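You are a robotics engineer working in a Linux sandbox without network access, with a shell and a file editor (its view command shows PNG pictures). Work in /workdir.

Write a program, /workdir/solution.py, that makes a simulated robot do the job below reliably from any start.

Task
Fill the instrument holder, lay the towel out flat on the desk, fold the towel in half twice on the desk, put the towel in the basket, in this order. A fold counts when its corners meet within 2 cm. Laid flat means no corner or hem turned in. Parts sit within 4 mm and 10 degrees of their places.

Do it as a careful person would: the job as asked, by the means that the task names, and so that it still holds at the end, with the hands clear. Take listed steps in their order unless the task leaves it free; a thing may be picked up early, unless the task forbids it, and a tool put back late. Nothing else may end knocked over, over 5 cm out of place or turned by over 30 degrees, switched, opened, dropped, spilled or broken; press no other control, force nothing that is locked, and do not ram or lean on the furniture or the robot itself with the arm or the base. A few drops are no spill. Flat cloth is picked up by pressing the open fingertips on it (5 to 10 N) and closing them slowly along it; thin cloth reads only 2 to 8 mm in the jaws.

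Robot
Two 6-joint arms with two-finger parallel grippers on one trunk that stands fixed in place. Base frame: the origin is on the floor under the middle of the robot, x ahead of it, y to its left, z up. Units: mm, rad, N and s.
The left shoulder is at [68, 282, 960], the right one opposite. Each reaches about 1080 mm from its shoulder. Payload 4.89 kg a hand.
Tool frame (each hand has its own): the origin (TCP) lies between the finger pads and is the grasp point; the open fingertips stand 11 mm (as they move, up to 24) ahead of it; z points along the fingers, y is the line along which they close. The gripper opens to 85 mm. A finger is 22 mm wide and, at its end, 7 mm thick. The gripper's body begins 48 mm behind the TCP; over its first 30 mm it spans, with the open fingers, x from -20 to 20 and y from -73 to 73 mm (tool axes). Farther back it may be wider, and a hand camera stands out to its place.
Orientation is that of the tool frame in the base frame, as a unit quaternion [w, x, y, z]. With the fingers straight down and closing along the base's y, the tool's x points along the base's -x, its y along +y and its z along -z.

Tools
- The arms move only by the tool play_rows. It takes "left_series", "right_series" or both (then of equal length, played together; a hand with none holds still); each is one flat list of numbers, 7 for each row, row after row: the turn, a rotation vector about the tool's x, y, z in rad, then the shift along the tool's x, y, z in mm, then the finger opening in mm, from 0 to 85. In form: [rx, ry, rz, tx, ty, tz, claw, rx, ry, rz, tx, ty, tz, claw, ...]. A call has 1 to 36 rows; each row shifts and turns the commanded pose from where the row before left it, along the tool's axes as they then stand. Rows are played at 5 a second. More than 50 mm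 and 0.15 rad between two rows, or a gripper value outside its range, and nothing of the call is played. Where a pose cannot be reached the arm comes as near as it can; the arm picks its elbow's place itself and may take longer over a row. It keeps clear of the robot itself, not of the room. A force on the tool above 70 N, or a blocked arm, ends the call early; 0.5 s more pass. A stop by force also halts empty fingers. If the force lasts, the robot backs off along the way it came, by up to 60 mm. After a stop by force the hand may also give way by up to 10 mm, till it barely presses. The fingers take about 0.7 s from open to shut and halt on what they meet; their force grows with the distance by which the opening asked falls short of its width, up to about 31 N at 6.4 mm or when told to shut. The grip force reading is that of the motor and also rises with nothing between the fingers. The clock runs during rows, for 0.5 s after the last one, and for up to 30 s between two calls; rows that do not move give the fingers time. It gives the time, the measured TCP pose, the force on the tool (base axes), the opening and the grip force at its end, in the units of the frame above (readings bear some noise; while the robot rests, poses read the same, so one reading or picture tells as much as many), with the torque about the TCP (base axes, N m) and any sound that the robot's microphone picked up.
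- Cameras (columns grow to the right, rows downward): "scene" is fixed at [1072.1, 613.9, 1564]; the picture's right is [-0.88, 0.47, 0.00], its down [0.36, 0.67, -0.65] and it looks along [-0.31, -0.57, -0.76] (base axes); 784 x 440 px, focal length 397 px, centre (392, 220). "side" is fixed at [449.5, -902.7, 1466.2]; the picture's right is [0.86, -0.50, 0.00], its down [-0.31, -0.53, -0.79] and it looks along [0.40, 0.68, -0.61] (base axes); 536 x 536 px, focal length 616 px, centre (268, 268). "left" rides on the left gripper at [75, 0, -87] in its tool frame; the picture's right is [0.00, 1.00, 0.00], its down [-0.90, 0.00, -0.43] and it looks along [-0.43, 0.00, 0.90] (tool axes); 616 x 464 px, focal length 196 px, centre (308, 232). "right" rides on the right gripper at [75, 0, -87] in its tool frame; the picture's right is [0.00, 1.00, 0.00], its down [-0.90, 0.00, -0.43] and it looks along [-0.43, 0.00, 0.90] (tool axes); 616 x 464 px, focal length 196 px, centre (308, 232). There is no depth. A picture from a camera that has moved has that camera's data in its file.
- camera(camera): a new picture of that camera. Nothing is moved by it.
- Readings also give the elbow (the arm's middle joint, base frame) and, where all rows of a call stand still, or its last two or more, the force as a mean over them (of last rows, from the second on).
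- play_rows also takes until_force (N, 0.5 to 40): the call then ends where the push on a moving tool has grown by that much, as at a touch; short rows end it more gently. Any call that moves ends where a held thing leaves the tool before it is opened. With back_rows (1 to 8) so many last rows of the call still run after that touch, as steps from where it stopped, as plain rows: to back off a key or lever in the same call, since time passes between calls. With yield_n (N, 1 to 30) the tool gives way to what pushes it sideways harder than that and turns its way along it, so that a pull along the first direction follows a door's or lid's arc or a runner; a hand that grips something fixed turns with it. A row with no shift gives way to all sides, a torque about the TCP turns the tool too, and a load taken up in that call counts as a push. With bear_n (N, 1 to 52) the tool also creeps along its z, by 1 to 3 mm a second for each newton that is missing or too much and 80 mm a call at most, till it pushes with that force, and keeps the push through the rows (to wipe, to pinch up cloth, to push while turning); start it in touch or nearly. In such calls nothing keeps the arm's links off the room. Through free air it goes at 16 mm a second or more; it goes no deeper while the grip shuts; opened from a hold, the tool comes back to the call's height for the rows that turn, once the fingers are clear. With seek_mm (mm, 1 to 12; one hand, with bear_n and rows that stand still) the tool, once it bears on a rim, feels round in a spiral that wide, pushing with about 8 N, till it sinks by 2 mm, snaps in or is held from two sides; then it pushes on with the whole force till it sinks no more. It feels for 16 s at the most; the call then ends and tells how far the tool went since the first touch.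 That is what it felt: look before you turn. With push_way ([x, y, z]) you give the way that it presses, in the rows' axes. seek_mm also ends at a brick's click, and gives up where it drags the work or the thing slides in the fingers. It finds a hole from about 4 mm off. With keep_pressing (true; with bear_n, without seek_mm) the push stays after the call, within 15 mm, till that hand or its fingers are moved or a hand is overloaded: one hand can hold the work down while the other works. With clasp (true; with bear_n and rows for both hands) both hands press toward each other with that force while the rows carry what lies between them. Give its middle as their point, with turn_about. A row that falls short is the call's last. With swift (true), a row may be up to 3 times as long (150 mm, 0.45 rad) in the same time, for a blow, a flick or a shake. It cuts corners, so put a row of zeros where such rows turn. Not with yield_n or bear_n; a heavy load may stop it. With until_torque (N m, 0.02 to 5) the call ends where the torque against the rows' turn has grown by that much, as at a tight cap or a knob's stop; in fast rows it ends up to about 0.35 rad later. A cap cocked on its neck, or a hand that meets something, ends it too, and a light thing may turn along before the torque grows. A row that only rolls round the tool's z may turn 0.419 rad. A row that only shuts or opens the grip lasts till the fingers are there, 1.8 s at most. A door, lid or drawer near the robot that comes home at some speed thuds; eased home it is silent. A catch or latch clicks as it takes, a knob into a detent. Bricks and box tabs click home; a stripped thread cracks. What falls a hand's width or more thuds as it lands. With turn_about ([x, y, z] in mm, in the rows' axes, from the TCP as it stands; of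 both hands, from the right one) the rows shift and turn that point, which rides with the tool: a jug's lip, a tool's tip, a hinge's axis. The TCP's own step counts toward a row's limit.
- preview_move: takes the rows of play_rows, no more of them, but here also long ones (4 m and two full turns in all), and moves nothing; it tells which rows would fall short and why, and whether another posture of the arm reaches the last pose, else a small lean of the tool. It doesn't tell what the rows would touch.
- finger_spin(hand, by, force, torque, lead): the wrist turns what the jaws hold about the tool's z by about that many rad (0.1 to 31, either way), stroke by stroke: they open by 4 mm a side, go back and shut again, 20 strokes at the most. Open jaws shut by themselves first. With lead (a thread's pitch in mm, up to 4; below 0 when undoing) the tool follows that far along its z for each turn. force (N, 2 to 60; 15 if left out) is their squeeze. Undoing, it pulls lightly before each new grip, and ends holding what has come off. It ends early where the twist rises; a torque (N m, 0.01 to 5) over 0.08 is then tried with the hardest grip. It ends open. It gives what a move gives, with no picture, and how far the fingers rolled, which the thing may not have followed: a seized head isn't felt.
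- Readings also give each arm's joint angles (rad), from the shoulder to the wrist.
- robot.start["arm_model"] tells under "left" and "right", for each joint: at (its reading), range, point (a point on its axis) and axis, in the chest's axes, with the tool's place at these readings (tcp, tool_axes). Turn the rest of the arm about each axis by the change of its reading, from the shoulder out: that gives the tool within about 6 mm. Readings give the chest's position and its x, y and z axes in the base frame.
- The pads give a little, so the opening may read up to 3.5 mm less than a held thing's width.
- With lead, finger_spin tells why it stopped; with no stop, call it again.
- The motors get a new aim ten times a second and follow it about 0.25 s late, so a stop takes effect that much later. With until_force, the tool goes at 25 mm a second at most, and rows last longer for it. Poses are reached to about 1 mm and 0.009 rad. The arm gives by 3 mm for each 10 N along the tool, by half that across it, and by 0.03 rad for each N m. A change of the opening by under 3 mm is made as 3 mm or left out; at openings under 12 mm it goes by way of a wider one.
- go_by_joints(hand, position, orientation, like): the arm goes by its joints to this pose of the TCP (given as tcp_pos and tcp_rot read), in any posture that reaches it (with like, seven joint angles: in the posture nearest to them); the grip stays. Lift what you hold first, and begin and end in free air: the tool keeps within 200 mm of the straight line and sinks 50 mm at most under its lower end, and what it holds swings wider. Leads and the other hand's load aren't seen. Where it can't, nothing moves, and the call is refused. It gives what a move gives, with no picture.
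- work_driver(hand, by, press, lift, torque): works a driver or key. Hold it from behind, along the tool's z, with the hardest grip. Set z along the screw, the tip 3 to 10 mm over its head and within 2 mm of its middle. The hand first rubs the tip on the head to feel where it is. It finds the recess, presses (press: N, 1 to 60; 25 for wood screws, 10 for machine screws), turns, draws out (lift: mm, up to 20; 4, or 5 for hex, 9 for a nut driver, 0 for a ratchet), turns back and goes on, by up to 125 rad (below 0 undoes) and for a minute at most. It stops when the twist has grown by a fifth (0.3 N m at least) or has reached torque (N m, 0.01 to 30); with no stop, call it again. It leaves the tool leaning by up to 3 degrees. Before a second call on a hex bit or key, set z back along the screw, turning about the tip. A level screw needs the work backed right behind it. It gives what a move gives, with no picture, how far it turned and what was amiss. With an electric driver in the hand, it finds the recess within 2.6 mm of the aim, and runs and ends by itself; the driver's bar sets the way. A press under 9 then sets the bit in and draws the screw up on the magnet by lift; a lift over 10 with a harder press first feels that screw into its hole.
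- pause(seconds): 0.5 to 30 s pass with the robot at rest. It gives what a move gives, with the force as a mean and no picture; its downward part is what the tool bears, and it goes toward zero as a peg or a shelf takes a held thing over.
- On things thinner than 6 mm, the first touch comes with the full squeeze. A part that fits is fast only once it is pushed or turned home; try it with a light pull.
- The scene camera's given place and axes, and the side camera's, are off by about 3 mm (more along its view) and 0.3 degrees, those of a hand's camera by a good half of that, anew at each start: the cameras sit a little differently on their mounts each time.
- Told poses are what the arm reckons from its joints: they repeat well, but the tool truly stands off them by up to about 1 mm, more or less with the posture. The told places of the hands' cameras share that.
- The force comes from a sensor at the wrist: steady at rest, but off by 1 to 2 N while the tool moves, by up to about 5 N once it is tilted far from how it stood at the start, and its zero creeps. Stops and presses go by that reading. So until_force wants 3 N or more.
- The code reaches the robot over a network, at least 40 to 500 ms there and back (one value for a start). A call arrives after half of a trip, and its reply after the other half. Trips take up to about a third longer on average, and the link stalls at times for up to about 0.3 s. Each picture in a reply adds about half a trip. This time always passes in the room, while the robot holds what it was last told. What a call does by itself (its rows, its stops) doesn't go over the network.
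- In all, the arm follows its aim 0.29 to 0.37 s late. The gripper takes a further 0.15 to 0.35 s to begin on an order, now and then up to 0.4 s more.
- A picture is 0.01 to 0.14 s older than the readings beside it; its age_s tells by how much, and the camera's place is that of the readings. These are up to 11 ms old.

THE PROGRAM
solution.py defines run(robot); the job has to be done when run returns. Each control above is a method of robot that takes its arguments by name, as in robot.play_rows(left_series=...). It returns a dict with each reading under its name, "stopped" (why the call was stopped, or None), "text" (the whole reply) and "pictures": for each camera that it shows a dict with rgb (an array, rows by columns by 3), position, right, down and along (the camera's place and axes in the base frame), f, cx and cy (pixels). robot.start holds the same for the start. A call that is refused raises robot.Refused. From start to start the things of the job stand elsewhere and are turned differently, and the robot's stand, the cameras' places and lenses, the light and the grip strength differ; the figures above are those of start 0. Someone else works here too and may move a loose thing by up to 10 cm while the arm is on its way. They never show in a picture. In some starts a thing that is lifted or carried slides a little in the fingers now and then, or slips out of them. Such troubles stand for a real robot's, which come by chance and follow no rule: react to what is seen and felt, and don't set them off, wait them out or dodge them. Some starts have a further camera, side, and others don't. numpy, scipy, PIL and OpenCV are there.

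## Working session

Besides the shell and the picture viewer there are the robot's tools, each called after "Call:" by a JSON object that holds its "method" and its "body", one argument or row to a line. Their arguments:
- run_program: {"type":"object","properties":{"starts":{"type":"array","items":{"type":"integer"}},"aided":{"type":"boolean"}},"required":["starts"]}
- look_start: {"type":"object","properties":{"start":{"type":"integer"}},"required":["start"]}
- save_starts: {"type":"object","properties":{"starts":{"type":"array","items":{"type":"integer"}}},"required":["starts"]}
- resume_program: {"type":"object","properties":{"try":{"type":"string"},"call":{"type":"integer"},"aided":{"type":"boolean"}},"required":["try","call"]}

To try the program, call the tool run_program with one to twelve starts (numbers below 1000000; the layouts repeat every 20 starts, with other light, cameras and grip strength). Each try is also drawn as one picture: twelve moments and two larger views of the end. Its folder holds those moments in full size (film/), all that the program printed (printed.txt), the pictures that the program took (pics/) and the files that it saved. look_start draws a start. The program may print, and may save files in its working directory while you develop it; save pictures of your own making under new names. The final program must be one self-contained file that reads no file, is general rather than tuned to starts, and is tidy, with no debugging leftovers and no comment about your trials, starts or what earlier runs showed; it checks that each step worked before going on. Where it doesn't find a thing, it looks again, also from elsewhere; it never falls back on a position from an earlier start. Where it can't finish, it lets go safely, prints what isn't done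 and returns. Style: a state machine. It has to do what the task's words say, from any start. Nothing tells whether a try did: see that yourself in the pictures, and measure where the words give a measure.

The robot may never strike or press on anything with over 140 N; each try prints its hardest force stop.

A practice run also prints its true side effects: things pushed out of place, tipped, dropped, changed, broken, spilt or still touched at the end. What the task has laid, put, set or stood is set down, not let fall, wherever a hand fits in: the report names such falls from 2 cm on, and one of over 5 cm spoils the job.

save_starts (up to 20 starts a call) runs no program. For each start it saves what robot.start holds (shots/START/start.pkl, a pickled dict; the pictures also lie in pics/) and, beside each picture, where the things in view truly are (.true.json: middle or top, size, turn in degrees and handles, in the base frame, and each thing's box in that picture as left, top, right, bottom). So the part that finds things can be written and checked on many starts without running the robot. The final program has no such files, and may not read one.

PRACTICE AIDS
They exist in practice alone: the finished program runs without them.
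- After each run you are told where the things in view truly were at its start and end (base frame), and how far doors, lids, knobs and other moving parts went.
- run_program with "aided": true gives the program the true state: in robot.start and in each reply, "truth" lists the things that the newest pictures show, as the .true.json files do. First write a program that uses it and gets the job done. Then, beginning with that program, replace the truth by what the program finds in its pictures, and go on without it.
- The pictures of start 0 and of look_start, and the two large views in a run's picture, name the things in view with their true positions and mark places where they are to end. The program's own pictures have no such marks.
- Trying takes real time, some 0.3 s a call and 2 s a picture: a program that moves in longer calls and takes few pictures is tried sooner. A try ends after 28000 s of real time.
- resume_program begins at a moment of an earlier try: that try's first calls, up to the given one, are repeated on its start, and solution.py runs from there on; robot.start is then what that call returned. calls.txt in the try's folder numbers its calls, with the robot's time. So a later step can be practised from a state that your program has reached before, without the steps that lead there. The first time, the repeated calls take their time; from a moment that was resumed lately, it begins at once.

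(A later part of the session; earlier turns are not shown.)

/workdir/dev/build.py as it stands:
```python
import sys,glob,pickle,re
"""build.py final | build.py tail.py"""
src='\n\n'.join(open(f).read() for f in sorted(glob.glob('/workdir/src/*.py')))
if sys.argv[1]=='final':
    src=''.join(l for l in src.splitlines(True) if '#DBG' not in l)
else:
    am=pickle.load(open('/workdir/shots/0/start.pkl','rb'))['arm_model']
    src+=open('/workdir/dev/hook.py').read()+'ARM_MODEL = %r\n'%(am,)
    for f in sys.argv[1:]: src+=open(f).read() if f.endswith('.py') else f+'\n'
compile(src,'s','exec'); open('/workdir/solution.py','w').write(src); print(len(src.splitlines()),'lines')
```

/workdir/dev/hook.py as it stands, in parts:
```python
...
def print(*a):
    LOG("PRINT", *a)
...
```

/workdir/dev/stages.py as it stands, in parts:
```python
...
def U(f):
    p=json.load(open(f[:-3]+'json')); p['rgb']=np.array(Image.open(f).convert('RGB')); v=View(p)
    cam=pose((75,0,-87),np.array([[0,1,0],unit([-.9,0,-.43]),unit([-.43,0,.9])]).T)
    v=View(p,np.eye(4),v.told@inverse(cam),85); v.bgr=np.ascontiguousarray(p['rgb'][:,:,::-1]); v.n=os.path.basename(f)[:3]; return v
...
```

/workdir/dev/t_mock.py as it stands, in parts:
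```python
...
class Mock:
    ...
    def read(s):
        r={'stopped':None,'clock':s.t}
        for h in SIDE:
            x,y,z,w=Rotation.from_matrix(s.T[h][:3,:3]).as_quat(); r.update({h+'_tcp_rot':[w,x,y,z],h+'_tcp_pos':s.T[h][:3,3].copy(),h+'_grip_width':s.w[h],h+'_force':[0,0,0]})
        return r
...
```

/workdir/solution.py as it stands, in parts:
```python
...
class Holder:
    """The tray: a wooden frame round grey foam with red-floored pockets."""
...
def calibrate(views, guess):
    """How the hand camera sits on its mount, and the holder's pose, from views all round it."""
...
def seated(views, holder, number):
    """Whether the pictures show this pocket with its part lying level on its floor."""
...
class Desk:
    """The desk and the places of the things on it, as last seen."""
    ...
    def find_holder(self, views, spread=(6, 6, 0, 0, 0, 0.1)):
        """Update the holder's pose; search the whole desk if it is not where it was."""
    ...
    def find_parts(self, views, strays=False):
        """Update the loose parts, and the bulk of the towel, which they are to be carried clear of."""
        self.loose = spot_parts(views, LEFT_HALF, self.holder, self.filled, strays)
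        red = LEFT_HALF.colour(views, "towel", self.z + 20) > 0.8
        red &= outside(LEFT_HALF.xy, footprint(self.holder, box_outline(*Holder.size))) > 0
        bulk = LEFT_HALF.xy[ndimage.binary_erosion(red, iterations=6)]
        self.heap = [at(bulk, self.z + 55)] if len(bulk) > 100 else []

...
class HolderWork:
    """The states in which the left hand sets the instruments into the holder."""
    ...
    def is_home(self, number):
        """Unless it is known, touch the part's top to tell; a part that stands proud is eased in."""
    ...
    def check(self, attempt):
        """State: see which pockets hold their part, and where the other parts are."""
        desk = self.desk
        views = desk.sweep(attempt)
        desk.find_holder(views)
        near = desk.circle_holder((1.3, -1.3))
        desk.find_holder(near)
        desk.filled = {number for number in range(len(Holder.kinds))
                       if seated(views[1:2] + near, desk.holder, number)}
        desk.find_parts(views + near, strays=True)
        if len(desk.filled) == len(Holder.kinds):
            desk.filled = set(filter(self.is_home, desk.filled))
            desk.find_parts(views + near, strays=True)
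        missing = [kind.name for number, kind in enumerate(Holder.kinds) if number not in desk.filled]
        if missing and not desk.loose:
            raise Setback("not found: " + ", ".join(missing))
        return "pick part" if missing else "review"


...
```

View /workdir/v/a.png

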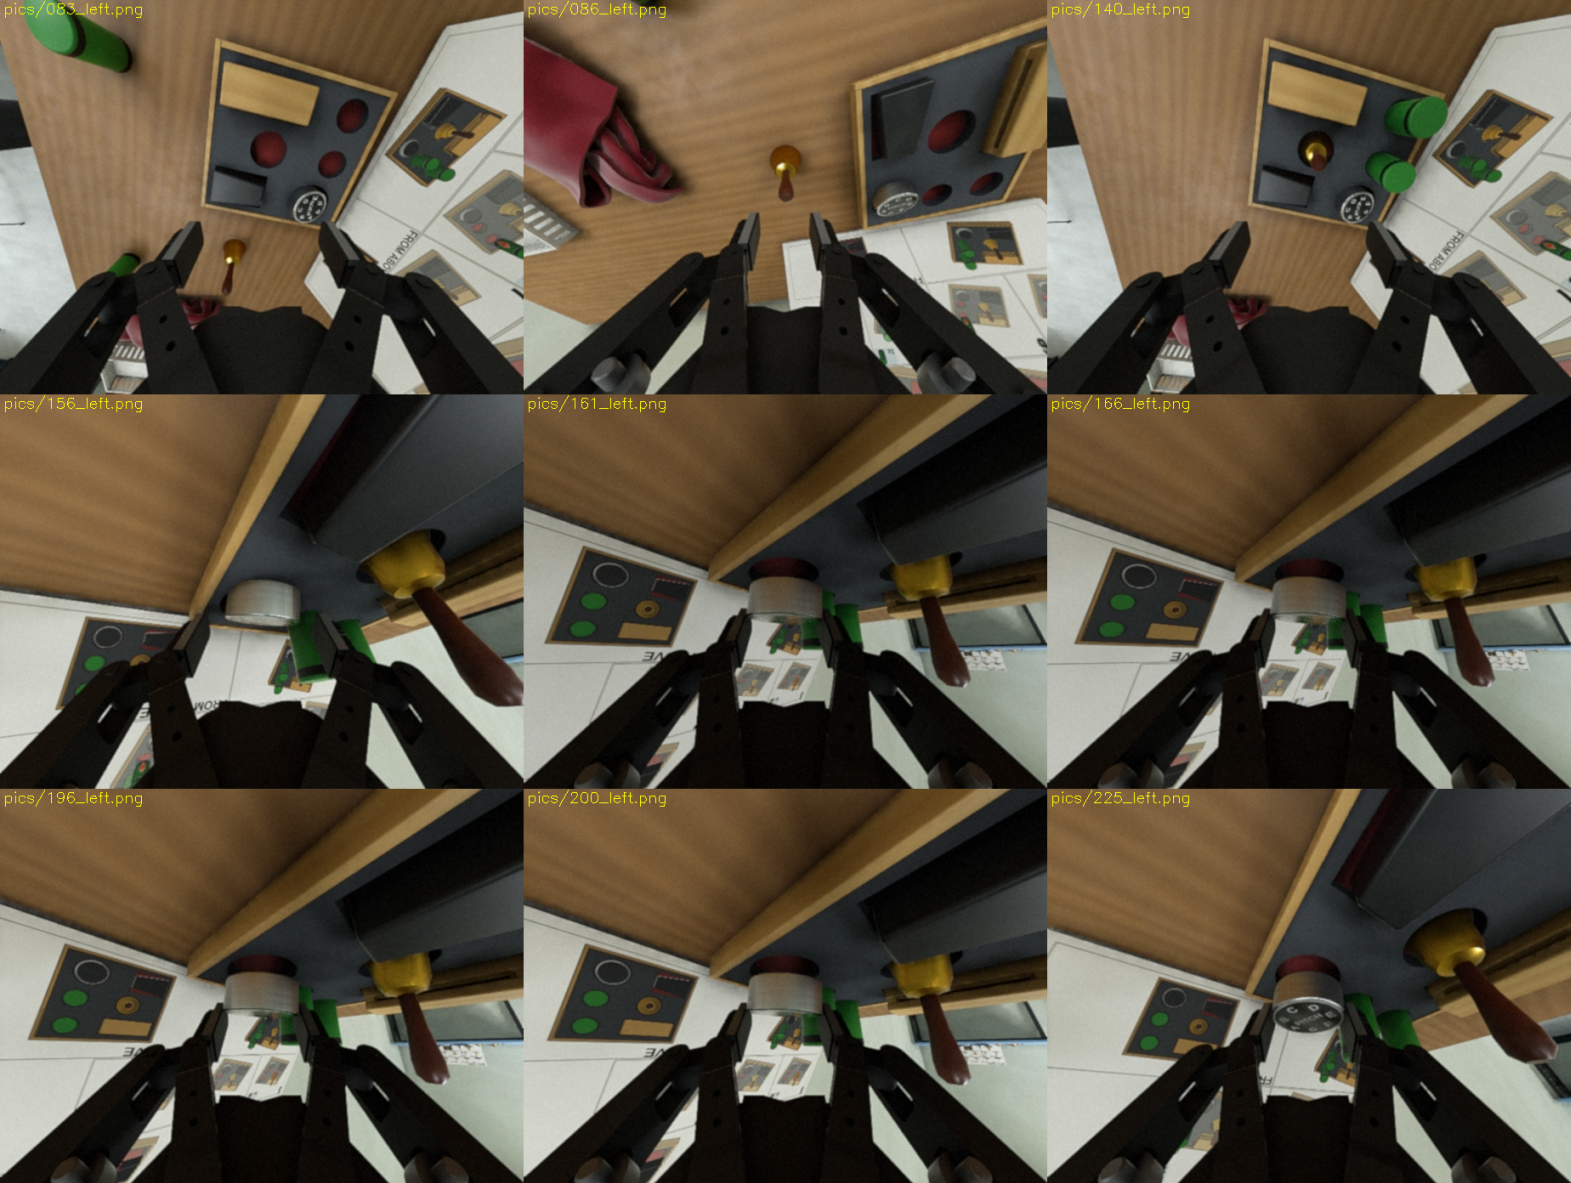

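```bash
cd /workdir; grep -n "def check(self, attempt)" -r src; python3 - <<'E'
import glob
old='''        desk.filled = {number for number in range(len(Holder.kinds))
                       if seated(views[1:2] + near, desk.holder, number)}
        desk.find_parts(views + near, strays=True)
        if len(desk.filled) == len(Holder.kinds):
            desk.filled = set(filter(self.is_home, desk.filled))
            desk.find_parts(views + near, strays=True)
'''
new='''        seen = {number for number in range(len(Holder.kinds)) if seated(views[1:2] + near, desk.holder, number)}
        # A part that got into its pocket by itself is felt at once, the others when the holder is full.
        doubtful = seen if len(seen) == len(Holder.kinds) else seen - desk.filled
        desk.filled = seen
        desk.find_parts(views + near, strays=True)
        proud = {number for number in doubtful if not self.is_home(number)}
        if proud:
            desk.filled = seen - proud
            desk.find_parts(views + near, strays=True)
'''
n=0
for f in glob.glob('src/*.py'):
    s=open(f).read()
    if old in s: open(f,'w').write(s.replace(old,new)); n+=1
print(n)
E
cd dev; python3 build.py final; cd ..; diff dev/solution_047.py solution.py; python3 -c "import solution"; rm -rf __pycache__; awk '{ if (length($0)>m) m=length($0) } END {print m}' dev/solution_047.py solution.py; sed -n '/^class Job/,$p' solution.py
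```

```text
src/50_holder.py:259:    def check(self, attempt):
1
1928 lines
1355,1356c1355,1358
<         desk.filled = {number for number in range(len(Holder.kinds))
<                        if seated(views[1:2] + near, desk.holder, number)}
---
>         seen = {number for number in range(len(Holder.kinds)) if seated(views[1:2] + near, desk.holder, number)}
>         # A part that got into its pocket by itself is felt at once, the others when the holder is full.
>         doubtful = seen if len(seen) == len(Holder.kinds) else seen - desk.filled
>         desk.filled = seen
1358,1359c1360,1362
<         if len(desk.filled) == len(Holder.kinds):
<             desk.filled = set(filter(self.is_home, desk.filled))
---
>         proud = {number for number in doubtful if not self.is_home(number)}
>         if proud:
>             desk.filled = seen - proud
112
class Job:
    """Runs the states in turn; a setback leads to a state that frees the hands and looks again."""

    def __init__(self, robot):
        rig = Rig(robot)
        self.troubles = (Setback, robot.Refused)
        self.desk = desk = Desk(rig)
        self.holder = holder = HolderWork(rig, desk)
        self.towel = towel = TowelWork(rig, desk)
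        # name: (action, state after a setback, visits allowed)
        self.states = {
            "survey": (desk.survey, "survey", 4),
            "pick part": (holder.pick, "set part down", 24),
            "place part": (holder.place, "put part aside", 16),
            "put part aside": (holder.put_aside, "set part down", 16),
            "set part down": (holder.let_go, "set part down", 16),
            "check holder": (holder.check, "check holder", 12),
            "review": (towel.review, "review", 4),
            "find basket": (towel.find_basket, "find basket", 30),
            "adjust camera": (towel.adjust_camera, "adjust camera", 4),
            "take corner": (towel.take_corner, "recover towel", 14),
            "take tail": (towel.take_tail, "recover towel", 28),
            "lay diagonal": (towel.lay_diagonal, "recover towel", 28),
            "take neighbour": (towel.take_neighbour, "recover towel", 24),
            "change hands": (towel.change_hands, "recover towel", 24),
            "lay flat": (towel.lay_flat, "recover towel", 10),
            "turn over": (towel.turn_over, "recover towel", 7),
            "check flat": (towel.check_flat, "recover towel", 18),
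            "fold": (towel.fold, "recover towel", 12),
            "check fold": (towel.check_fold, "recover towel", 12),
            "put in basket": (towel.put_in_basket, "recover towel", 4),
            "check basket": (towel.check_basket, "recover towel", 4),
            "recover towel": (towel.recover, "recover towel", 40),
            "set towel down": (towel.let_go, "set towel down", 30),
        }

    def run(self, state="survey"):
        visits = dict.fromkeys(self.states, 0)
        while state != "done":
            action, retreat, allowed = self.states[state]
            if visits[state] == allowed:
                return self.give_up(state)
            visits[state] += 1
            try:
                state = action(visits[state] - 1)
            except self.troubles as trouble:
                print("%s: %s" % (state, trouble))
                state = retreat
        print("Done: the holder is filled and the folded towel lies in the basket.")

    def give_up(self, state):
        towel = self.towel
        steps = {"fill the holder": len(self.desk.filled) == len(Holder.kinds),
                 "lay the towel flat and fold it twice": towel.folded,
                 "put the towel in the basket": towel.stowed, "check it all once more": False}
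        try:
            (self.holder if towel.lane is None or towel.stowed else towel).let_go(0)
        except self.troubles as trouble:
            print("letting go: %s" % trouble)
        undone = "; ".join(step for step, done in steps.items() if not done)
        print("Gave up at '%s'. Not done: %s." % (state, undone))


def run(robot):
    Job(robot).run()
```

Call:
{"method": "run_program", "body": {
  "starts": [311,325,401,403,409,410,411,412,414,416,417,419]
}}

```text
start 311: the program ran to its end; ended at 649 s after 302 calls; force stops 0; side effects: none; picture: runs/049_start311/film.png
truly, at the start (base frame, mm): instrument holder middle [940.0, 231.0, 751.0], turned 2.0 degrees; tone block middle [644.0, 315.0, 758.0], turned -86.0 degrees; cowbell middle [713.0, 53.0, 755.0], turned 87.0 degrees; pitch pipe middle [700.0, 160.0, 752.0], turned 95.0 degrees; hand bell middle [906.0, 37.0, 786.0], turned -89.0 degrees; tube shaker middle [716.0, -41.0, 775.0], turned 178.0 degrees; tube shaker middle [717.0, 289.0, 775.0], turned -73.0 degrees; towel middle [789.0, -197.0, 764.0], its own corners [[845.0, -212.0, 743.0], [902.0, -115.0, 754.0], [779.0, -109.0, 753.0], [634.0, -289.0, 744.0]], 22% lying open; desk top [940.0, -100.0, 740.0], turned -90.0 degrees; basket top [790.0, -470.0, 744.0], turned -90.0 degrees
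truly, at the end (base frame, mm): instrument holder middle [940.0, 231.0, 751.0], turned 2.0 degrees; tone block middle [897.0, 292.0, 764.0], turned 2.0 degrees; cowbell middle [887.0, 170.0, 761.0], turned 2.0 degrees; pitch pipe middle [997.0, 175.0, 758.0], turned 97.0 degrees; hand bell middle [915.0, 233.0, 792.0], turned -72.0 degrees; tube shaker middle [1005.0, 238.0, 781.0], turned 151.0 degrees; tube shaker middle [1004.0, 299.0, 781.0], turned -90.0 degrees; towel middle [795.0, -469.0, 756.0], its own corners [[681.0, -409.0, 766.0], [681.0, -405.0, 747.0], [682.0, -402.0, 752.0], [682.0, -400.0, 758.0]], 26% lying open; desk top [940.0, -100.0, 740.0], turned -90.0 degrees; basket top [790.0, -470.0, 744.0], turned -90.0 degrees; basket middle [790.0, -470.0, 760.0], turned -90.0 degrees
Done: the holder is filled and the folded towel lies in the basket.

start 325: the program ran to its end; ended at 981 s after 390 calls; force stops 0; side effects: none; picture: runs/049_start325/film.png
truly, at the start (base frame, mm): instrument holder middle [911.0, 121.0, 751.0], turned -168.0 degrees; tone block middle [703.0, 413.0, 758.0], turned -99.0 degrees; cowbell middle [912.0, 375.0, 755.0], turned -4.0 degrees; pitch pipe middle [709.0, 20.0, 752.0], turned 80.0 degrees; hand bell middle [973.0, 298.0, 786.0], turned 164.0 degrees; tube shaker middle [662.0, 182.0, 775.0], turned 10.0 degrees; tube shaker middle [728.0, 156.0, 775.0], turned 31.0 degrees; towel middle [796.0, -204.0, 763.0], its own corners [[859.0, -196.0, 743.0], [865.0, -87.0, 748.0], [770.0, -117.0, 748.0], [682.0, -359.0, 748.0]], 24% lying open; desk top [940.0, -100.0, 740.0], turned -90.0 degrees; basket top [790.0, -470.0, 744.0], turned -90.0 degrees; basket middle [790.0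, -470.0, 760.0], turned -90.0 degrees
truly, at the end (base frame, mm): instrument holder middle [911.0, 121.0, 751.0], turned -168.0 degrees; tone block middle [962.0, 69.0, 764.0], turned -168.0 degrees; cowbell middle [951.0, 191.0, 761.0], turned -168.0 degrees; pitch pipe middle [843.0, 167.0, 758.0], turned 94.0 degrees; hand bell middle [935.0, 123.0, 792.0], turned 161.0 degrees; tube shaker middle [846.0, 103.0, 781.0], turned -24.0 degrees; tube shaker middle [859.0, 43.0, 781.0], turned 28.0 degrees; towel middle [793.0, -467.0, 756.0], its own corners [[677.0, -410.0, 767.0], [678.0, -406.0, 747.0], [679.0, -403.0, 753.0], [678.0, -402.0, 759.0]], 26% lying open; desk top [940.0, -100.0, 740.0], turned -90.0 degrees; basket top [790.0, -470.0, 744.0], turned -90.0 degrees; basket middle [790.0, -470.0, 760.0], turned -90.0 degrees
pick part: the pitch pipe is not where it was
Done: the holder is filled and the folded towel lies in the basket.

start 401: the program ran to its end; ended at 876 s after 350 calls; force stops 0; side effects: none; picture: runs/049_start401/film.png
truly, at the start (base frame, mm): instrument holder middle [903.0, 259.0, 751.0], turned -82.0 degrees; tone block middle [662.0, 372.0, 758.0], turned -89.0 degrees; cowbell middle [740.0, 400.0, 755.0], turned 86.0 degrees; pitch pipe middle [710.0, 158.0, 752.0], turned -119.0 degrees; hand bell middle [786.0, -9.0, 786.0], turned 29.0 degrees; tube shaker middle [749.0, 314.0, 775.0], turned 97.0 degrees; tube shaker middle [624.0, 52.0, 775.0], turned -138.0 degrees; towel middle [778.0, -102.0, 763.0], its own corners [[838.0, -114.0, 743.0], [882.0, -15.0, 754.0], [761.0, -6.0, 762.0], [628.0, -220.0, 751.0]], 23% lying open; desk top [940.0, -100.0, 740.0], turned -90.0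 degrees; basket top [790.0, -470.0, 744.0], turned -90.0 degrees; basket middle [790.0, -470.0, 760.0], turned -90.0 degrees
truly, at the end (base frame, mm): instrument holder middle [903.0, 259.0, 751.0], turned -82.0 degrees; tone block middle [960.0, 307.0, 764.0], turned 98.0 degrees; cowbell middle [838.0, 306.0, 761.0], turned -82.0 degrees; pitch pipe middle [852.0, 196.0, 758.0], turned -107.0 degrees; hand bell middle [902.0, 284.0, 792.0], turned 37.0 degrees; tube shaker middle [977.0, 203.0, 781.0], turned 90.0 degrees; tube shaker middle [916.0, 194.0, 781.0], turned -130.0 degrees; towel middle [800.0, -465.0, 756.0], its own corners [[684.0, -403.0, 761.0], [684.0, -409.0, 754.0], [677.0, -416.0, 747.0], [685.0, -406.0, 766.0]], 26% lying open; desk top [940.0, -100.0, 740.0], turned -90.0 degrees; basket top [790.0, -470.0, 744.0], turned -90.0 degrees; basket middle [790.0, -470.0, 760.0], turned -90.0 degrees
place part: a move ended early: stopped in row 5 (left hand): the held thing left the tool; the commanded pose is now the measured one
check flat: the towel does not lie flat
Done: the holder is filled and the folded towel lies in the basket.

start 403: the program ran to its end; ended at 638 s after 274 calls; force stops 0; side effects: none; picture: runs/049_start403/film.png
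truly, at the start (base frame, mm): instrument holder middle [925.0, 287.0, 751.0], turned -86.0 degrees; tone block middle [659.0, 267.0, 758.0], turned -108.0 degrees; cowbell middle [753.0, 386.0, 755.0], turned 134.0 degrees; pitch pipe middle [862.0, 100.0, 752.0], turned 142.0 degrees; hand bell middle [643.0, -83.0, 786.0], turned 28.0 degrees; tube shaker middle [661.0, 166.0, 775.0], turned 170.0 degrees; tube shaker middle [649.0, 77.0, 775.0], turned -165.0 degrees; towel middle [803.0, -158.0, 762.0], its own corners [[861.0, -176.0, 743.0], [916.0, -77.0, 749.0], [807.0, -72.0, 748.0], [652.0, -269.0, 755.0]], 23% lying open; desk top [940.0, -100.0, 740.0], turned -90.0 degrees; basket top [790.0, -470.0, 744.0], turned -90.0 degrees
truly, at the end (base frame, mm): instrument holder middle [925.0, 287.0, 751.0], turned -86.0 degrees; tone block middle [983.0, 332.0, 764.0], turned -86.0 degrees; cowbell middle [862.0, 338.0, 761.0], turned -86.0 degrees; pitch pipe middle [870.0, 228.0, 758.0], turned 144.0 degrees; hand bell middle [925.0, 312.0, 792.0], turned 62.0 degrees; tube shaker middle [994.0, 225.0, 781.0], turned 174.0 degrees; tube shaker middle [933.0, 222.0, 781.0], turned -162.0 degrees; towel middle [795.0, -470.0, 756.0], its own corners [[681.0, -407.0, 765.0], [680.0, -411.0, 747.0], [681.0, -406.0, 752.0], [680.0, -402.0, 758.0]], 26% lying open; desk top [940.0, -100.0, 740.0], turned -90.0 degrees; basket top [790.0, -470.0, 744.0], turned -90.0 degrees; basket middle [790.0, -470.0, 760.0], turned -90.0 degrees
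Done: the holder is filled and the folded towel lies in the basket.

start 409: the program ran to its end; ended at 807 s after 351 calls; force stops 0; side effects: none; picture: runs/049_start409/film.png
truly, at the start (base frame, mm): instrument holder middle [893.0, 348.0, 751.0], turned -87.0 degrees; tone block middle [674.0, 417.0, 758.0], turned -163.0 degrees; cowbell middle [738.0, 329.0, 755.0], turned -95.0 degrees; pitch pipe middle [656.0, 127.0, 752.0], turned -58.0 degrees; hand bell middle [763.0, 134.0, 786.0], turned -127.0 degrees; tube shaker middle [681.0, -30.0, 775.0], turned -99.0 degrees; tube shaker middle [934.0, 51.0, 775.0], turned 54.0 degrees; towel middle [867.0, -138.0, 764.0], its own corners [[922.0, -160.0, 743.0], [985.0, -65.0, 754.0], [875.0, -47.0, 747.0], [715.0, -222.0, 779.0]], 23% lying open; desk top [940.0, -100.0, 740.0], turned -90.0 degrees; basket top [790.0, -470.0, 744.0], turned -90.0 degrees; basket middle [790.0, -470.0, 760.0], turned -90.0 degrees
truly, at the end (base frame, mm): instrument holder middle [893.0, 348.0, 751.0], turned -87.0 degrees; tone block middle [953.0, 391.0, 764.0], turned -87.0 degrees; cowbell middle [831.0, 398.0, 761.0], turned -87.0 degrees; pitch pipe middle [837.0, 288.0, 758.0], turned -41.0 degrees; hand bell middle [895.0, 373.0, 792.0], turned -108.0 degrees; tube shaker middle [900.0, 281.0, 781.0], turned -67.0 degrees; tube shaker middle [962.0, 285.0, 781.0], turned 72.0 degrees; towel middle [796.0, -467.0, 756.0], its own corners [[684.0, -400.0, 760.0], [685.0, -402.0, 754.0], [678.0, -410.0, 749.0], [686.0, -402.0, 766.0]], 27% lying open; desk top [940.0, -100.0, 740.0], turned -90.0 degrees; basket top [790.0, -470.0, 744.0], turned -90.0 degrees; basket middle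 [790.0, -470.0, 760.0], turned -90.0 degrees
check flat: the towel does not lie flat
Done: the holder is filled and the folded towel lies in the basket.

start 410: the program ran to its end; ended at 683 s after 260 calls; force stops 0; side effects: none; picture: runs/049_start410/film.png
truly, at the start (base frame, mm): instrument holder middle [919.0, 296.0, 751.0], turned 0.0 degrees; tone block middle [654.0, 326.0, 758.0], turned -88.0 degrees; cowbell middle [746.0, 462.0, 755.0], turned -171.0 degrees; pitch pipe middle [747.0, 148.0, 752.0], turned -108.0 degrees; hand bell middle [874.0, 78.0, 786.0], turned 58.0 degrees; tube shaker middle [671.0, 184.0, 775.0], turned 18.0 degrees; tube shaker middle [644.0, 83.0, 775.0], turned -31.0 degrees; towel middle [855.0, -108.0, 764.0], its own corners [[917.0, -99.0, 743.0], [919.0, 10.0, 746.0], [822.0, -23.0, 745.0], [752.0, -265.0, 747.0]], 24% lying open; desk top [940.0, -50.0, 740.0], turned -90.0 degrees; basket top [790.0, -420.0, 744.0], turned -90.0 degrees; basket middle [790.0, -420.0, 760.0], turned -90.0 degrees
truly, at the end (base frame, mm): instrument holder middle [919.0, 296.0, 751.0], turned 0.0 degrees; tone block middle [879.0, 358.0, 764.0], turned 179.0 degrees; cowbell middle [864.0, 239.0, 761.0], turned 0.0 degrees; pitch pipe middle [973.0, 238.0, 758.0], turned -94.0 degrees; hand bell middle [894.0, 299.0, 792.0], turned 73.0 degrees; tube shaker middle [985.0, 362.0, 781.0], turned 152.0 degrees; tube shaker middle [985.0, 300.0, 781.0], turned 29.0 degrees; towel middle [792.0, -420.0, 756.0], its own corners [[678.0, -361.0, 747.0], [680.0, -354.0, 771.0], [680.0, -351.0, 760.0], [680.0, -355.0, 753.0]], 26% lying open; desk top [940.0, -50.0, 740.0], turned -90.0 degrees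; basket top [790.0, -420.0, 744.0], turned -90.0 degrees; basket middle [790.0, -420.0, 760.0], turned -90.0 degrees
Done: the holder is filled and the folded towel lies in the basket.

start 411: the program ran to its end; ended at 690 s after 293 calls; force stops 0; side effects: none; picture: runs/049_start411/film.png
truly, at the start (base frame, mm): instrument holder middle [940.0, 231.0, 751.0], turned 2.0 degrees; tone block middle [644.0, 315.0, 758.0], turned -86.0 degrees; cowbell middle [713.0, 53.0, 755.0], turned 87.0 degrees; pitch pipe middle [700.0, 160.0, 752.0], turned 95.0 degrees; hand bell middle [906.0, 37.0, 786.0], turned -89.0 degrees; tube shaker middle [716.0, -41.0, 775.0], turned 178.0 degrees; tube shaker middle [717.0, 289.0, 775.0], turned -73.0 degrees; towel middle [789.0, -197.0, 764.0], its own corners [[845.0, -212.0, 743.0], [902.0, -115.0, 754.0], [779.0, -109.0, 753.0], [634.0, -289.0, 744.0]], 22% lying open; desk top [940.0, -100.0, 740.0], turned -90.0 degrees; basket top [790.0, -470.0, 744.0], turned -90.0 degrees
truly, at the end (base frame, mm): instrument holder middle [940.0, 231.0, 751.0], turned 2.0 degrees; tone block middle [897.0, 291.0, 764.0], turned 2.0 degrees; cowbell middle [887.0, 170.0, 761.0], turned 2.0 degrees; pitch pipe middle [996.0, 175.0, 758.0], turned 97.0 degrees; hand bell middle [915.0, 234.0, 792.0], turned -72.0 degrees; tube shaker middle [1007.0, 238.0, 781.0], turned 150.0 degrees; tube shaker middle [1004.0, 300.0, 781.0], turned -71.0 degrees; towel middle [794.0, -468.0, 757.0], its own corners [[680.0, -404.0, 764.0], [679.0, -407.0, 747.0], [681.0, -403.0, 752.0], [681.0, -398.0, 758.0]], 26% lying open; desk top [940.0, -100.0, 740.0], turned -90.0 degrees; basket top [790.0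, -470.0, 744.0], turned -90.0 degrees; basket middle [790.0, -470.0, 760.0], turned -90.0 degrees
Done: the holder is filled and the folded towel lies in the basket.

start 412: the program ran to its end; ended at 641 s after 279 calls; force stops 0; side effects: none; picture: runs/049_start412/film.png
truly, at the start (base frame, mm): instrument holder middle [928.0, 211.0, 751.0], turned -162.0 degrees; tone block middle [815.0, 419.0, 758.0], turned 124.0 degrees; cowbell middle [686.0, 256.0, 755.0], turned -62.0 degrees; pitch pipe middle [826.0, 11.0, 752.0], turned 127.0 degrees; hand bell middle [652.0, 76.0, 786.0], turned 99.0 degrees; tube shaker middle [722.0, 95.0, 775.0], turned -33.0 degrees; tube shaker middle [716.0, 364.0, 775.0], turned 52.0 degrees; towel middle [783.0, -151.0, 764.0], its own corners [[841.0, -160.0, 743.0], [883.0, -58.0, 751.0], [772.0, -64.0, 749.0], [661.0, -270.0, 743.0]], 23% lying open; desk top [940.0, -100.0, 740.0], turned -90.0 degrees; basket top [790.0, -470.0, 744.0], turned -90.0 degrees
truly, at the end (base frame, mm): instrument holder middle [928.0, 211.0, 751.0], turned -162.0 degrees; tone block middle [985.0, 164.0, 764.0], turned -162.0 degrees; cowbell middle [961.0, 285.0, 761.0], turned -162.0 degrees; pitch pipe middle [856.0, 248.0, 758.0], turned 145.0 degrees; hand bell middle [953.0, 215.0, 792.0], turned -153.0 degrees; tube shaker middle [886.0, 128.0, 781.0], turned -30.0 degrees; tube shaker middle [866.0, 186.0, 781.0], turned 10.0 degrees; towel middle [794.0, -466.0, 757.0], its own corners [[680.0, -403.0, 765.0], [679.0, -406.0, 747.0], [681.0, -402.0, 751.0], [681.0, -400.0, 759.0]], 26% lying open; desk top [940.0, -100.0, 740.0], turned -90.0 degrees; basket top [790.0, -470.0, 744.0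], turned -90.0 degrees; basket middle [790.0, -470.0, 760.0], turned -90.0 degrees
Done: the holder is filled and the folded towel lies in the basket.

start 414: the program ran to its end; ended at 658 s after 284 calls; force stops 0; side effects: none; picture: runs/049_start414/film.png
truly, at the start (base frame, mm): instrument holder middle [940.0, 255.0, 751.0], turned -85.0 degrees; tone block middle [664.0, 294.0, 758.0], turned -86.0 degrees; cowbell middle [805.0, 5.0, 755.0], turned 178.0 degrees; pitch pipe middle [703.0, 30.0, 752.0], turned 142.0 degrees; hand bell middle [773.0, 280.0, 786.0], turned -144.0 degrees; tube shaker middle [743.0, 142.0, 775.0], turned -130.0 degrees; tube shaker middle [660.0, 424.0, 775.0], turned -89.0 degrees; towel middle [789.0, -160.0, 763.0], its own corners [[851.0, -167.0, 743.0], [888.0, -63.0, 752.0], [783.0, -71.0, 747.0], [634.0, -275.0, 747.0]], 24% lying open; desk top [940.0, -100.0, 740.0], turned -90.0 degrees; basket top [790.0, -470.0, 744.0], turned -90.0 degrees
truly, at the end (base frame, mm): instrument holder middle [940.0, 255.0, 751.0], turned -85.0 degrees; tone block middle [997.0, 300.0, 764.0], turned 95.0 degrees; cowbell middle [875.0, 303.0, 761.0], turned -85.0 degrees; pitch pipe middle [886.0, 194.0, 758.0], turned 145.0 degrees; hand bell middle [940.0, 280.0, 792.0], turned -139.0 degrees; tube shaker middle [1011.0, 194.0, 781.0], turned -124.0 degrees; tube shaker middle [950.0, 190.0, 781.0], turned -114.0 degrees; towel middle [797.0, -467.0, 756.0], its own corners [[684.0, -404.0, 765.0], [679.0, -410.0, 747.0], [684.0, -404.0, 752.0], [683.0, -401.0, 757.0]], 26% lying open; desk top [940.0, -100.0, 740.0], turned -90.0 degrees; basket top [790.0, -470.0, 744.0], turned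 -90.0 degrees; basket middle [790.0, -470.0, 760.0], turned -90.0 degrees
Done: the holder is filled and the folded towel lies in the basket.

start 416: the program ran to its end; ended at 1467 s after 550 calls; force stops 0; side effects: none; picture: runs/049_start416/film.png
truly, at the start (base frame, mm): instrument holder middle [915.0, 158.0, 751.0], turned -71.0 degrees; tone block middle [702.0, 302.0, 758.0], turned 101.0 degrees; cowbell middle [646.0, 163.0, 755.0], turned 109.0 degrees; pitch pipe middle [693.0, -8.0, 752.0], turned -96.0 degrees; hand bell middle [739.0, 114.0, 786.0], turned -73.0 degrees; tube shaker middle [721.0, 188.0, 775.0], turned 117.0 degrees; tube shaker middle [641.0, 69.0, 775.0], turned -55.0 degrees; towel middle [822.0, -154.0, 763.0], its own corners [[883.0, -155.0, 743.0], [904.0, -47.0, 747.0], [806.0, -62.0, 747.0], [686.0, -286.0, 772.0]], 24% lying open; desk top [940.0, -100.0, 740.0], turned -90.0 degrees; basket top [790.0, -470.0, 744.0], turned -90.0 degrees; basket middle [790.0, -470.0, 760.0], turned -90.0 degrees
truly, at the end (base frame, mm): instrument holder middle [915.0, 158.0, 751.0], turned -71.0 degrees; tone block middle [961.0, 217.0, 764.0], turned -71.0 degrees; cowbell middle [842.0, 191.0, 761.0], turned -72.0 degrees; pitch pipe middle [876.0, 87.0, 758.0], turned -76.0 degrees; hand bell middle [908.0, 183.0, 792.0], turned -70.0 degrees; tube shaker middle [998.0, 118.0, 781.0], turned 123.0 degrees; tube shaker middle [939.0, 96.0, 781.0], turned -52.0 degrees; towel middle [794.0, -471.0, 756.0], its own corners [[680.0, -405.0, 757.0], [680.0, -407.0, 751.0], [677.0, -412.0, 747.0], [679.0, -414.0, 766.0]], 26% lying open; desk top [940.0, -100.0, 740.0], turned -90.0 degrees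; basket top [790.0, -470.0, 744.0], turned -90.0 degrees; basket middle [790.0, -470.0, 760.0], turned -90.0 degrees
check flat: the towel does not lie flat
check flat: the towel does not lie flat
check flat: the towel does not lie flat
Done: the holder is filled and the folded towel lies in the basket.

start 417: the program ran to its end; ended at 815 s after 335 calls; force stops 0; side effects: none; picture: runs/049_start417/film.png
truly, at the start (base frame, mm): instrument holder middle [934.0, 212.0, 751.0], turned -95.0 degrees; tone block middle [684.0, 358.0, 758.0], turned -89.0 degrees; cowbell middle [765.0, 309.0, 755.0], turned -82.0 degrees; pitch pipe middle [724.0, 196.0, 752.0], turned -172.0 degrees; hand bell middle [770.0, 104.0, 786.0], turned -29.0 degrees; tube shaker middle [666.0, -24.0, 775.0], turned -15.0 degrees; tube shaker middle [876.0, 467.0, 775.0], turned 59.0 degrees; towel middle [765.0, -145.0, 764.0], its own corners [[827.0, -146.0, 743.0], [850.0, -37.0, 749.0], [748.0, -56.0, 747.0], [628.0, -278.0, 746.0]], 24% lying open; desk top [940.0, -100.0, 740.0], turned -90.0 degrees; basket top [790.0, -470.0, 744.0], turned -90.0 degrees; basket middle [790.0, -470.0, 760.0], turned -90.0 degrees
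truly, at the end (base frame, mm): instrument holder middle [934.0, 212.0, 751.0], turned -95.0 degrees; tone block middle [999.0, 247.0, 764.0], turned -96.0 degrees; cowbell middle [879.0, 272.0, 761.0], turned -95.0 degrees; pitch pipe middle [870.0, 162.0, 758.0], turned -161.0 degrees; hand bell middle [939.0, 237.0, 792.0], turned -16.0 degrees; tube shaker middle [932.0, 146.0, 781.0], turned 10.0 degrees; tube shaker middle [994.0, 141.0, 781.0], turned 38.0 degrees; towel middle [795.0, -471.0, 756.0], its own corners [[682.0, -408.0, 752.0], [681.0, -402.0, 759.0], [682.0, -407.0, 767.0], [678.0, -413.0, 747.0]], 26% lying open; desk top [940.0, -100.0, 740.0], turned -90.0 degrees; basket top [790.0, -470.0, 744.0], turned -90.0 degrees; basket middle [790.0, -470.0, 760.0], turned -90.0 degrees
check flat: the towel does not lie flat
Done: the holder is filled and the folded towel lies in the basket.

start 419: the program ran to its end; ended at 734 s after 316 calls; force stops 0; side effects: none; picture: runs/049_start419/film.png
truly, at the start (base frame, mm): instrument holder middle [876.0, 218.0, 751.0], turned 87.0 degrees; tone block middle [701.0, 352.0, 758.0], turned 69.0 degrees; cowbell middle [729.0, -17.0, 755.0], turned 8.0 degrees; pitch pipe middle [677.0, 213.0, 752.0], turned -144.0 degrees; hand bell middle [710.0, 64.0, 786.0], turned 49.0 degrees; tube shaker middle [886.0, 439.0, 775.0], turned 63.0 degrees; tube shaker middle [896.0, 14.0, 775.0], turned 68.0 degrees; towel middle [831.0, -137.0, 763.0], its own corners [[889.0, -140.0, 743.0], [921.0, -32.0, 755.0], [811.0, -44.0, 746.0], [702.0, -276.0, 751.0]], 24% lying open; desk top [940.0, -100.0, 740.0], turned -90.0 degrees; basket top [790.0, -470.0, 744.0],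 turned -90.0 degrees; basket middle [790.0, -470.0, 760.0], turned -90.0 degrees
truly, at the end (base frame, mm): instrument holder middle [876.0, 218.0, 751.0], turned 87.0 degrees; tone block middle [812.0, 182.0, 764.0], turned -93.0 degrees; cowbell middle [932.0, 161.0, 761.0], turned 87.0 degrees; pitch pipe middle [936.0, 271.0, 758.0], turned -146.0 degrees; hand bell middle [871.0, 193.0, 792.0], turned 61.0 degrees; tube shaker middle [875.0, 284.0, 781.0], turned 45.0 degrees; tube shaker middle [814.0, 287.0, 781.0], turned 80.0 degrees; towel middle [792.0, -472.0, 756.0], its own corners [[677.0, -412.0, 766.0], [678.0, -411.0, 747.0], [679.0, -408.0, 754.0], [679.0, -402.0, 760.0]], 26% lying open; desk top [940.0, -100.0, 740.0], turned -90.0 degrees; basket top [790.0, -470.0, 744.0], turned -90.0 degrees; basket middle [790.0, -470.0, 760.0], turned -90.0 degrees
adjust camera: the desk's edge is not in view
check flat: the towel does not lie flat
Done: the holder is filled and the folded towel lies in the basket.
```

```bash
cd /workdir; cp solution.py dev/solution_049.py; cp -r src dev/src_049; cat > /tmp/m.py <<'E'
import numpy as np, itertools
D={
311:((940,231,2),[(897,292,2),(887,170,2),(997,175),(915,233),(1005,238),(1004,299)],[[681,-409,766],[681,-405,747],[682,-402,752],[682,-400,758]]),
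325:((911,121,-168),[(962,69,-168),(951,191,-168),(843,167),(935,123),(846,103),(859,43)],[[677,-410,767],[678,-406,747],[679,-403,753],[678,-402,759]]),
401:((903,259,-82),[(960,307,98),(838,306,-82),(852,196),(902,284),(977,203),(916,194)],[[684,-403,761],[684,-409,754],[677,-416,747],[685,-406,766]]),
403:((925,287,-86),[(983,332,-86),(862,338,-86),(870,228),(925,312),(994,225),(933,222)],[[681,-407,765],[680,-411,747],[681,-406,752],[680,-402,758]]),
409:((893,348,-87),[(953,391,-87),(831,398,-87),(837,288),(895,373),(900,281),(962,285)],[[684,-400,760],[685,-402,754],[678,-410,749],[686,-402,766]]),
410:((919,296,0),[(879,358,179),(864,239,0),(973,238),(894,299),(985,362),(985,300)],[[678,-361,747],[680,-354,771],[680,-351,760],[680,-355,753]]),
411:((940,231,2),[(897,291,2),(887,170,2),(996,175),(915,234),(1007,238),(1004,300)],[[680,-404,764],[679,-407,747],[681,-403,752],[681,-398,758]]),
412:((928,211,-162),[(985,164,-162),(961,285,-162),(856,248),(953,215),(886,128),(866,186)],[[680,-403,765],[679,-406,747],[681,-402,751],[681,-400,759]]),
414:((940,255,-85),[(997,300,95),(875,303,-85),(886,194),(940,280),(1011,194),(950,190)],[[684,-404,765],[679,-410,747],[684,-404,752],[683,-401,757]]),
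416:((915,158,-71),[(961,217,-71),(842,191,-72),(876,87),(908,183),(998,118),(939,96)],[[680,-405,757],[680,-407,751],[677,-412,747],[679,-414,766]]),
417:((934,212,-95),[(999,247,-96),(879,272,-95),(870,162),(939,237),(932,146),(994,141)],[[682,-408,752],[681,-402,759],[682,-407,767],[678,-413,747]]),
419:((876,218,87),[(812,182,-93),(932,161,87),(936,271),(871,193),(875,284),(814,287)],[[677,-412,766],[678,-411,747],[679,-408,754],[679,-402,760]]),
}
P=np.array([(-39.8,61.6),(-53.8,-58.6),(55.6,-57.6),(-24.9,3.1),(65.5,4.0),(65.5,65.6)])
for k,(h,ps,c) in D.items():
    a=np.radians(h[2]); R=np.array([[np.cos(a),np.sin(a)],[-np.sin(a),np.cos(a)]])
    L=[R@(np.array(p[:2])-h[:2]) for p in ps]; L[4:]=sorted(L[4:],key=lambda v:v[1])
    c=np.array(c,float); g=max(np.linalg.norm((p-q)[:2]) for p,q in itertools.combinations(c,2)); g3=max(np.linalg.norm((p-q)) for p,q in itertools.combinations(c,2))
    print(k,'part off %.1f'%np.linalg.norm(np.array(L)-P,axis=1).max(),'yaw',(ps[0][2]-h[2]+90)%180-90,(ps[1][2]-h[2]+180)%360-180,'gap %.1f 3d %.1f'%(g,g3))
E
python3 /tmp/m.py; python3 dev/stages.py runs/049_start*
```

```text
311 part off 1.4 yaw 0 0 gap 9.1 3d 19.4
325 part off 2.0 yaw 0 0 gap 8.1 3d 20.4
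401 part off 1.9 yaw 0 0 gap 14.8 3d 22.9
403 part off 1.6 yaw 0 0 gap 9.0 3d 18.5
409 part off 2.0 yaw 0 0 gap 11.7 3d 20.4
410 part off 2.0 yaw -1 0 gap 10.2 3d 25.1
411 part off 1.8 yaw 0 0 gap 9.2 3d 17.3
412 part off 1.6 yaw 0 0 gap 6.3 3d 18.3
414 part off 2.0 yaw 0 0 gap 9.8 3d 19.6
416 part off 2.7 yaw 0 -1 gap 9.1 3d 19.2
417 part off 1.8 yaw -1 0 gap 11.4 3d 21.3
419 part off 0.7 yaw 0 0 gap 10.2 3d 19.1
311 297x465 229x301 151x234 151x232 missing [1. 1. 5. 1.] stray 10 min x 593
325 303x472 230x308 152x239 154x238 missing [1. 2. 6. 1.] stray 8 min x 589
401 300x466 230x305 153x236 152x234 missing [0. 3. 1. 1.] stray 9 min x 590
403 296x462 227x304 151x232 151x232 missing [1. 1. 4. 1.] stray 7 min x 592
409 301x468 231x305 151x235 151x235 missing [1. 3. 3. 1.] stray 9 min x 591
410 299x463 231x303 153x237 152x236 missing [1. 2. 1. 3.] stray 9 min x 618
411 299x469 231x304 153x235 151x238 missing [1. 1. 3. 1.] stray 12 min x 589
412 298x466 228x304 152x235 151x233 missing [0. 3. 1. 1.] stray 11 min x 594
414 299x469 230x307 151x236 152x236 missing [0. 2. 3. 2.] stray 9 min x 590
416 297x464 230x301 150x233 150x233 missing [1. 2. 3. 1.] stray 10 min x 592
417 299x462 230x306 153x234 153x234 missing [2. 2. 3. 2.] stray 11 min x 600
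419 295x465 230x302 155x233 153x235 missing [2. 2. 5. 3.] stray 11 min x 594
```

View /workdir/v/a.png

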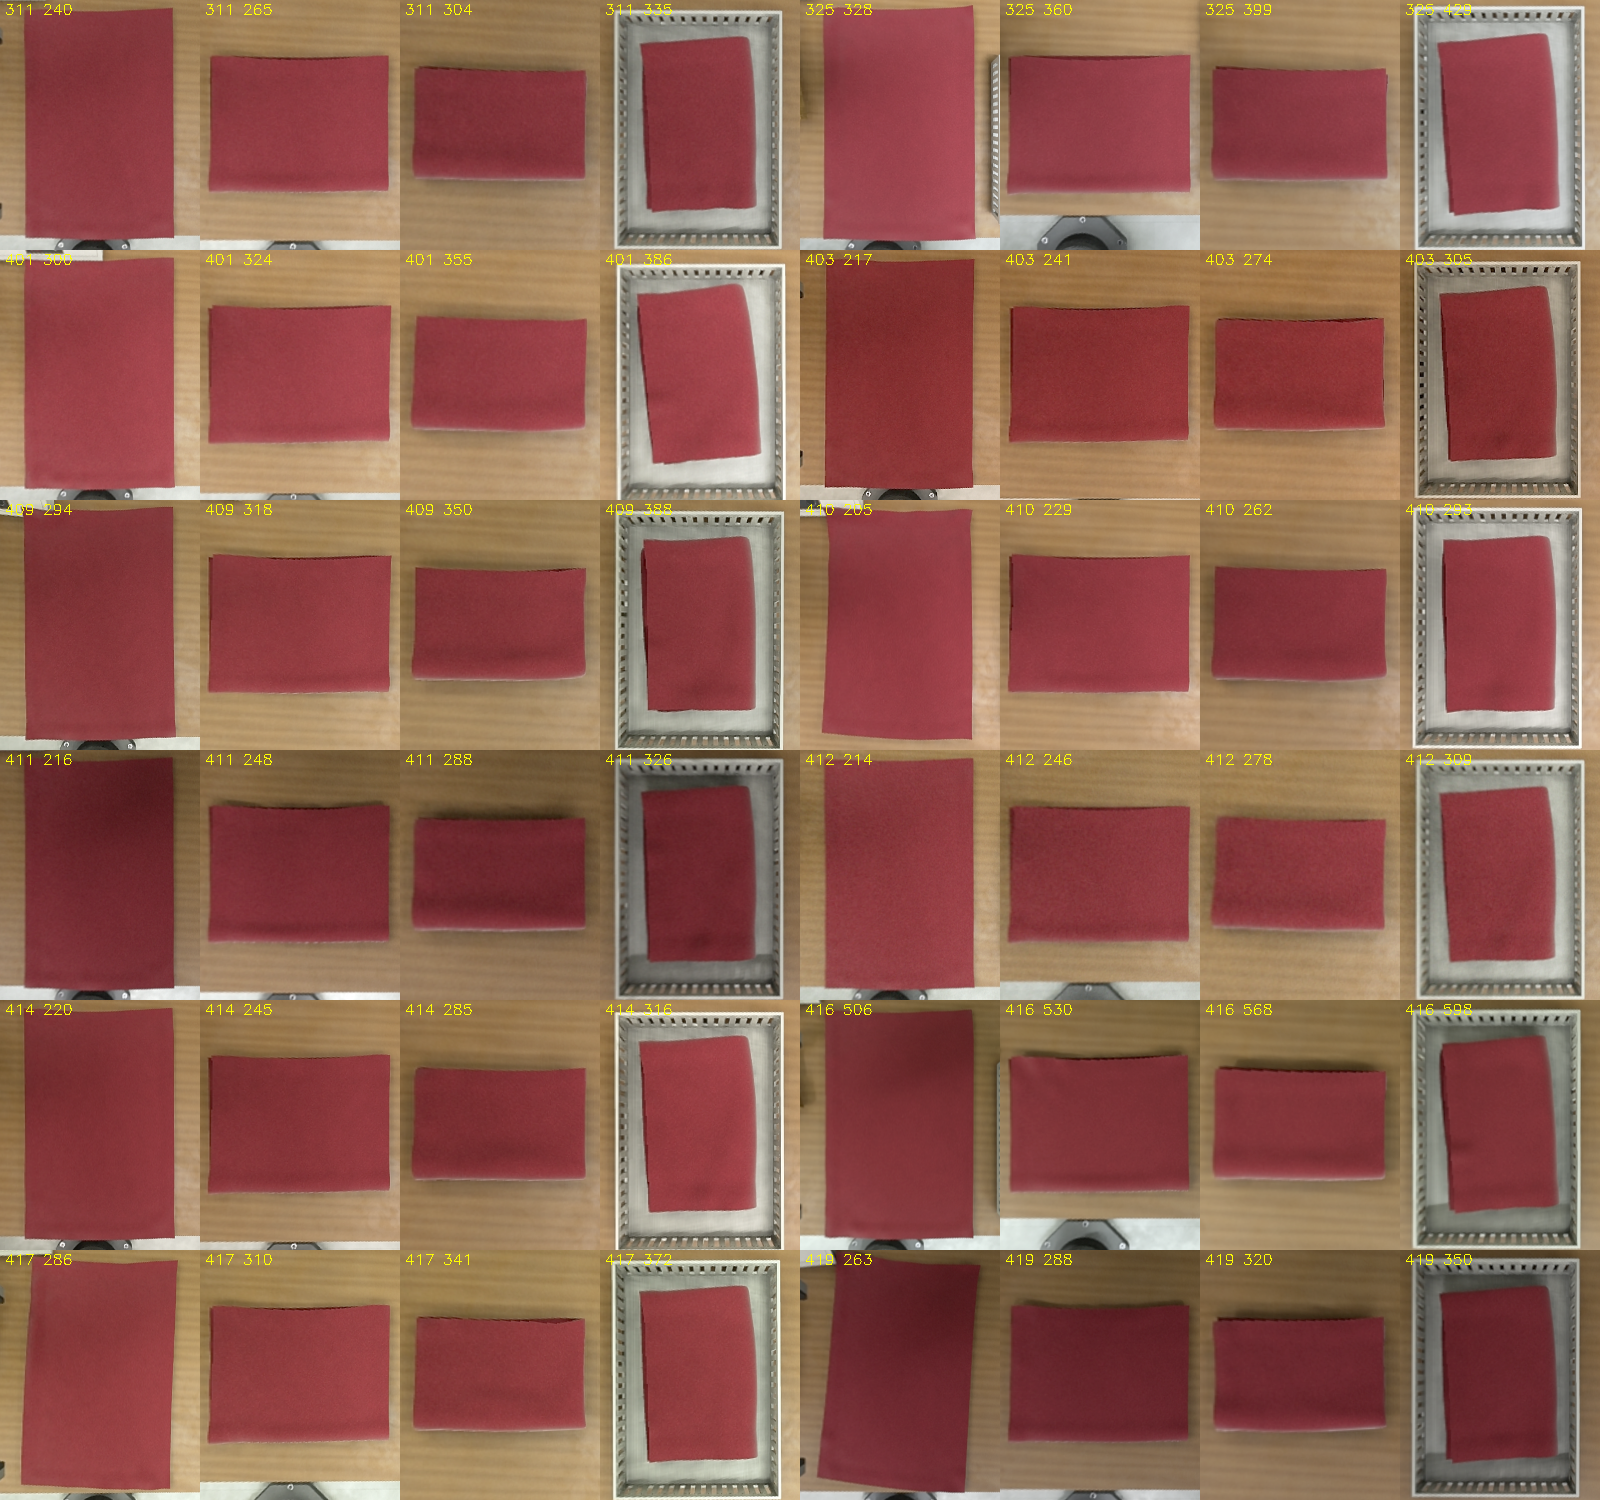

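```bash
cd /workdir; cat > /tmp/replay.py <<'E'
import sys; sys.argv=sys.argv[:1]; sys.dont_write_bytecode=True
src=open('/workdir/dev/stages.py').read().split("if __name__")[0]; exec(src)
exec(open('/workdir/solution.py').read())
P='/workdir/runs/048_start311/pics/%03d_left.png'
L=lambda *n:[U(P%k) for k in n]
desk=Desk(None); views=L(2,5,7); desk.find_holder(views)
mount,holder,ag=calibrate(views[1:2]+L(15,18,20,23),desk.holder); desk.holder=holder; print('calib %.2f'%ag,holder[:3,3].round())
def M(*n):
    vs=L(*n)
    for v in vs: v.camera=v.told@mount
    return vs
desk.sweep=lambda a:M(73,76,78); desk.circle_holder=lambda y:M(80,83)
for home in (False,True):
    w=HolderWork.__new__(HolderWork); w.desk=desk; desk.filled={0,1}; asked=[]
    w.is_home=lambda n:(asked.append(n),home)[1]
    print('touch says home =',home,'->',w.check(0),'| touched',asked,'| filled',desk.filled,'| loose',[(p.kind.name,bool(p.freedom[2])) for p in desk.loose])
E
python3 /tmp/replay.py; cmp solution.py runs/049_start419/solution.py && echo "solution.py = tested file"
```

```text
calib 1.00 [939. 229. 740.]
touch says home = False -> pick part | touched [2] | filled {0, 1} | loose [('hand bell', False), ('tube shaker', False), ('tube shaker', False), ('pitch pipe', True)]
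touch says home = True -> pick part | touched [2] | filled {0, 1, 2} | loose [('hand bell', False), ('tube shaker', False), ('tube shaker', False)]
solution.py = tested file
```

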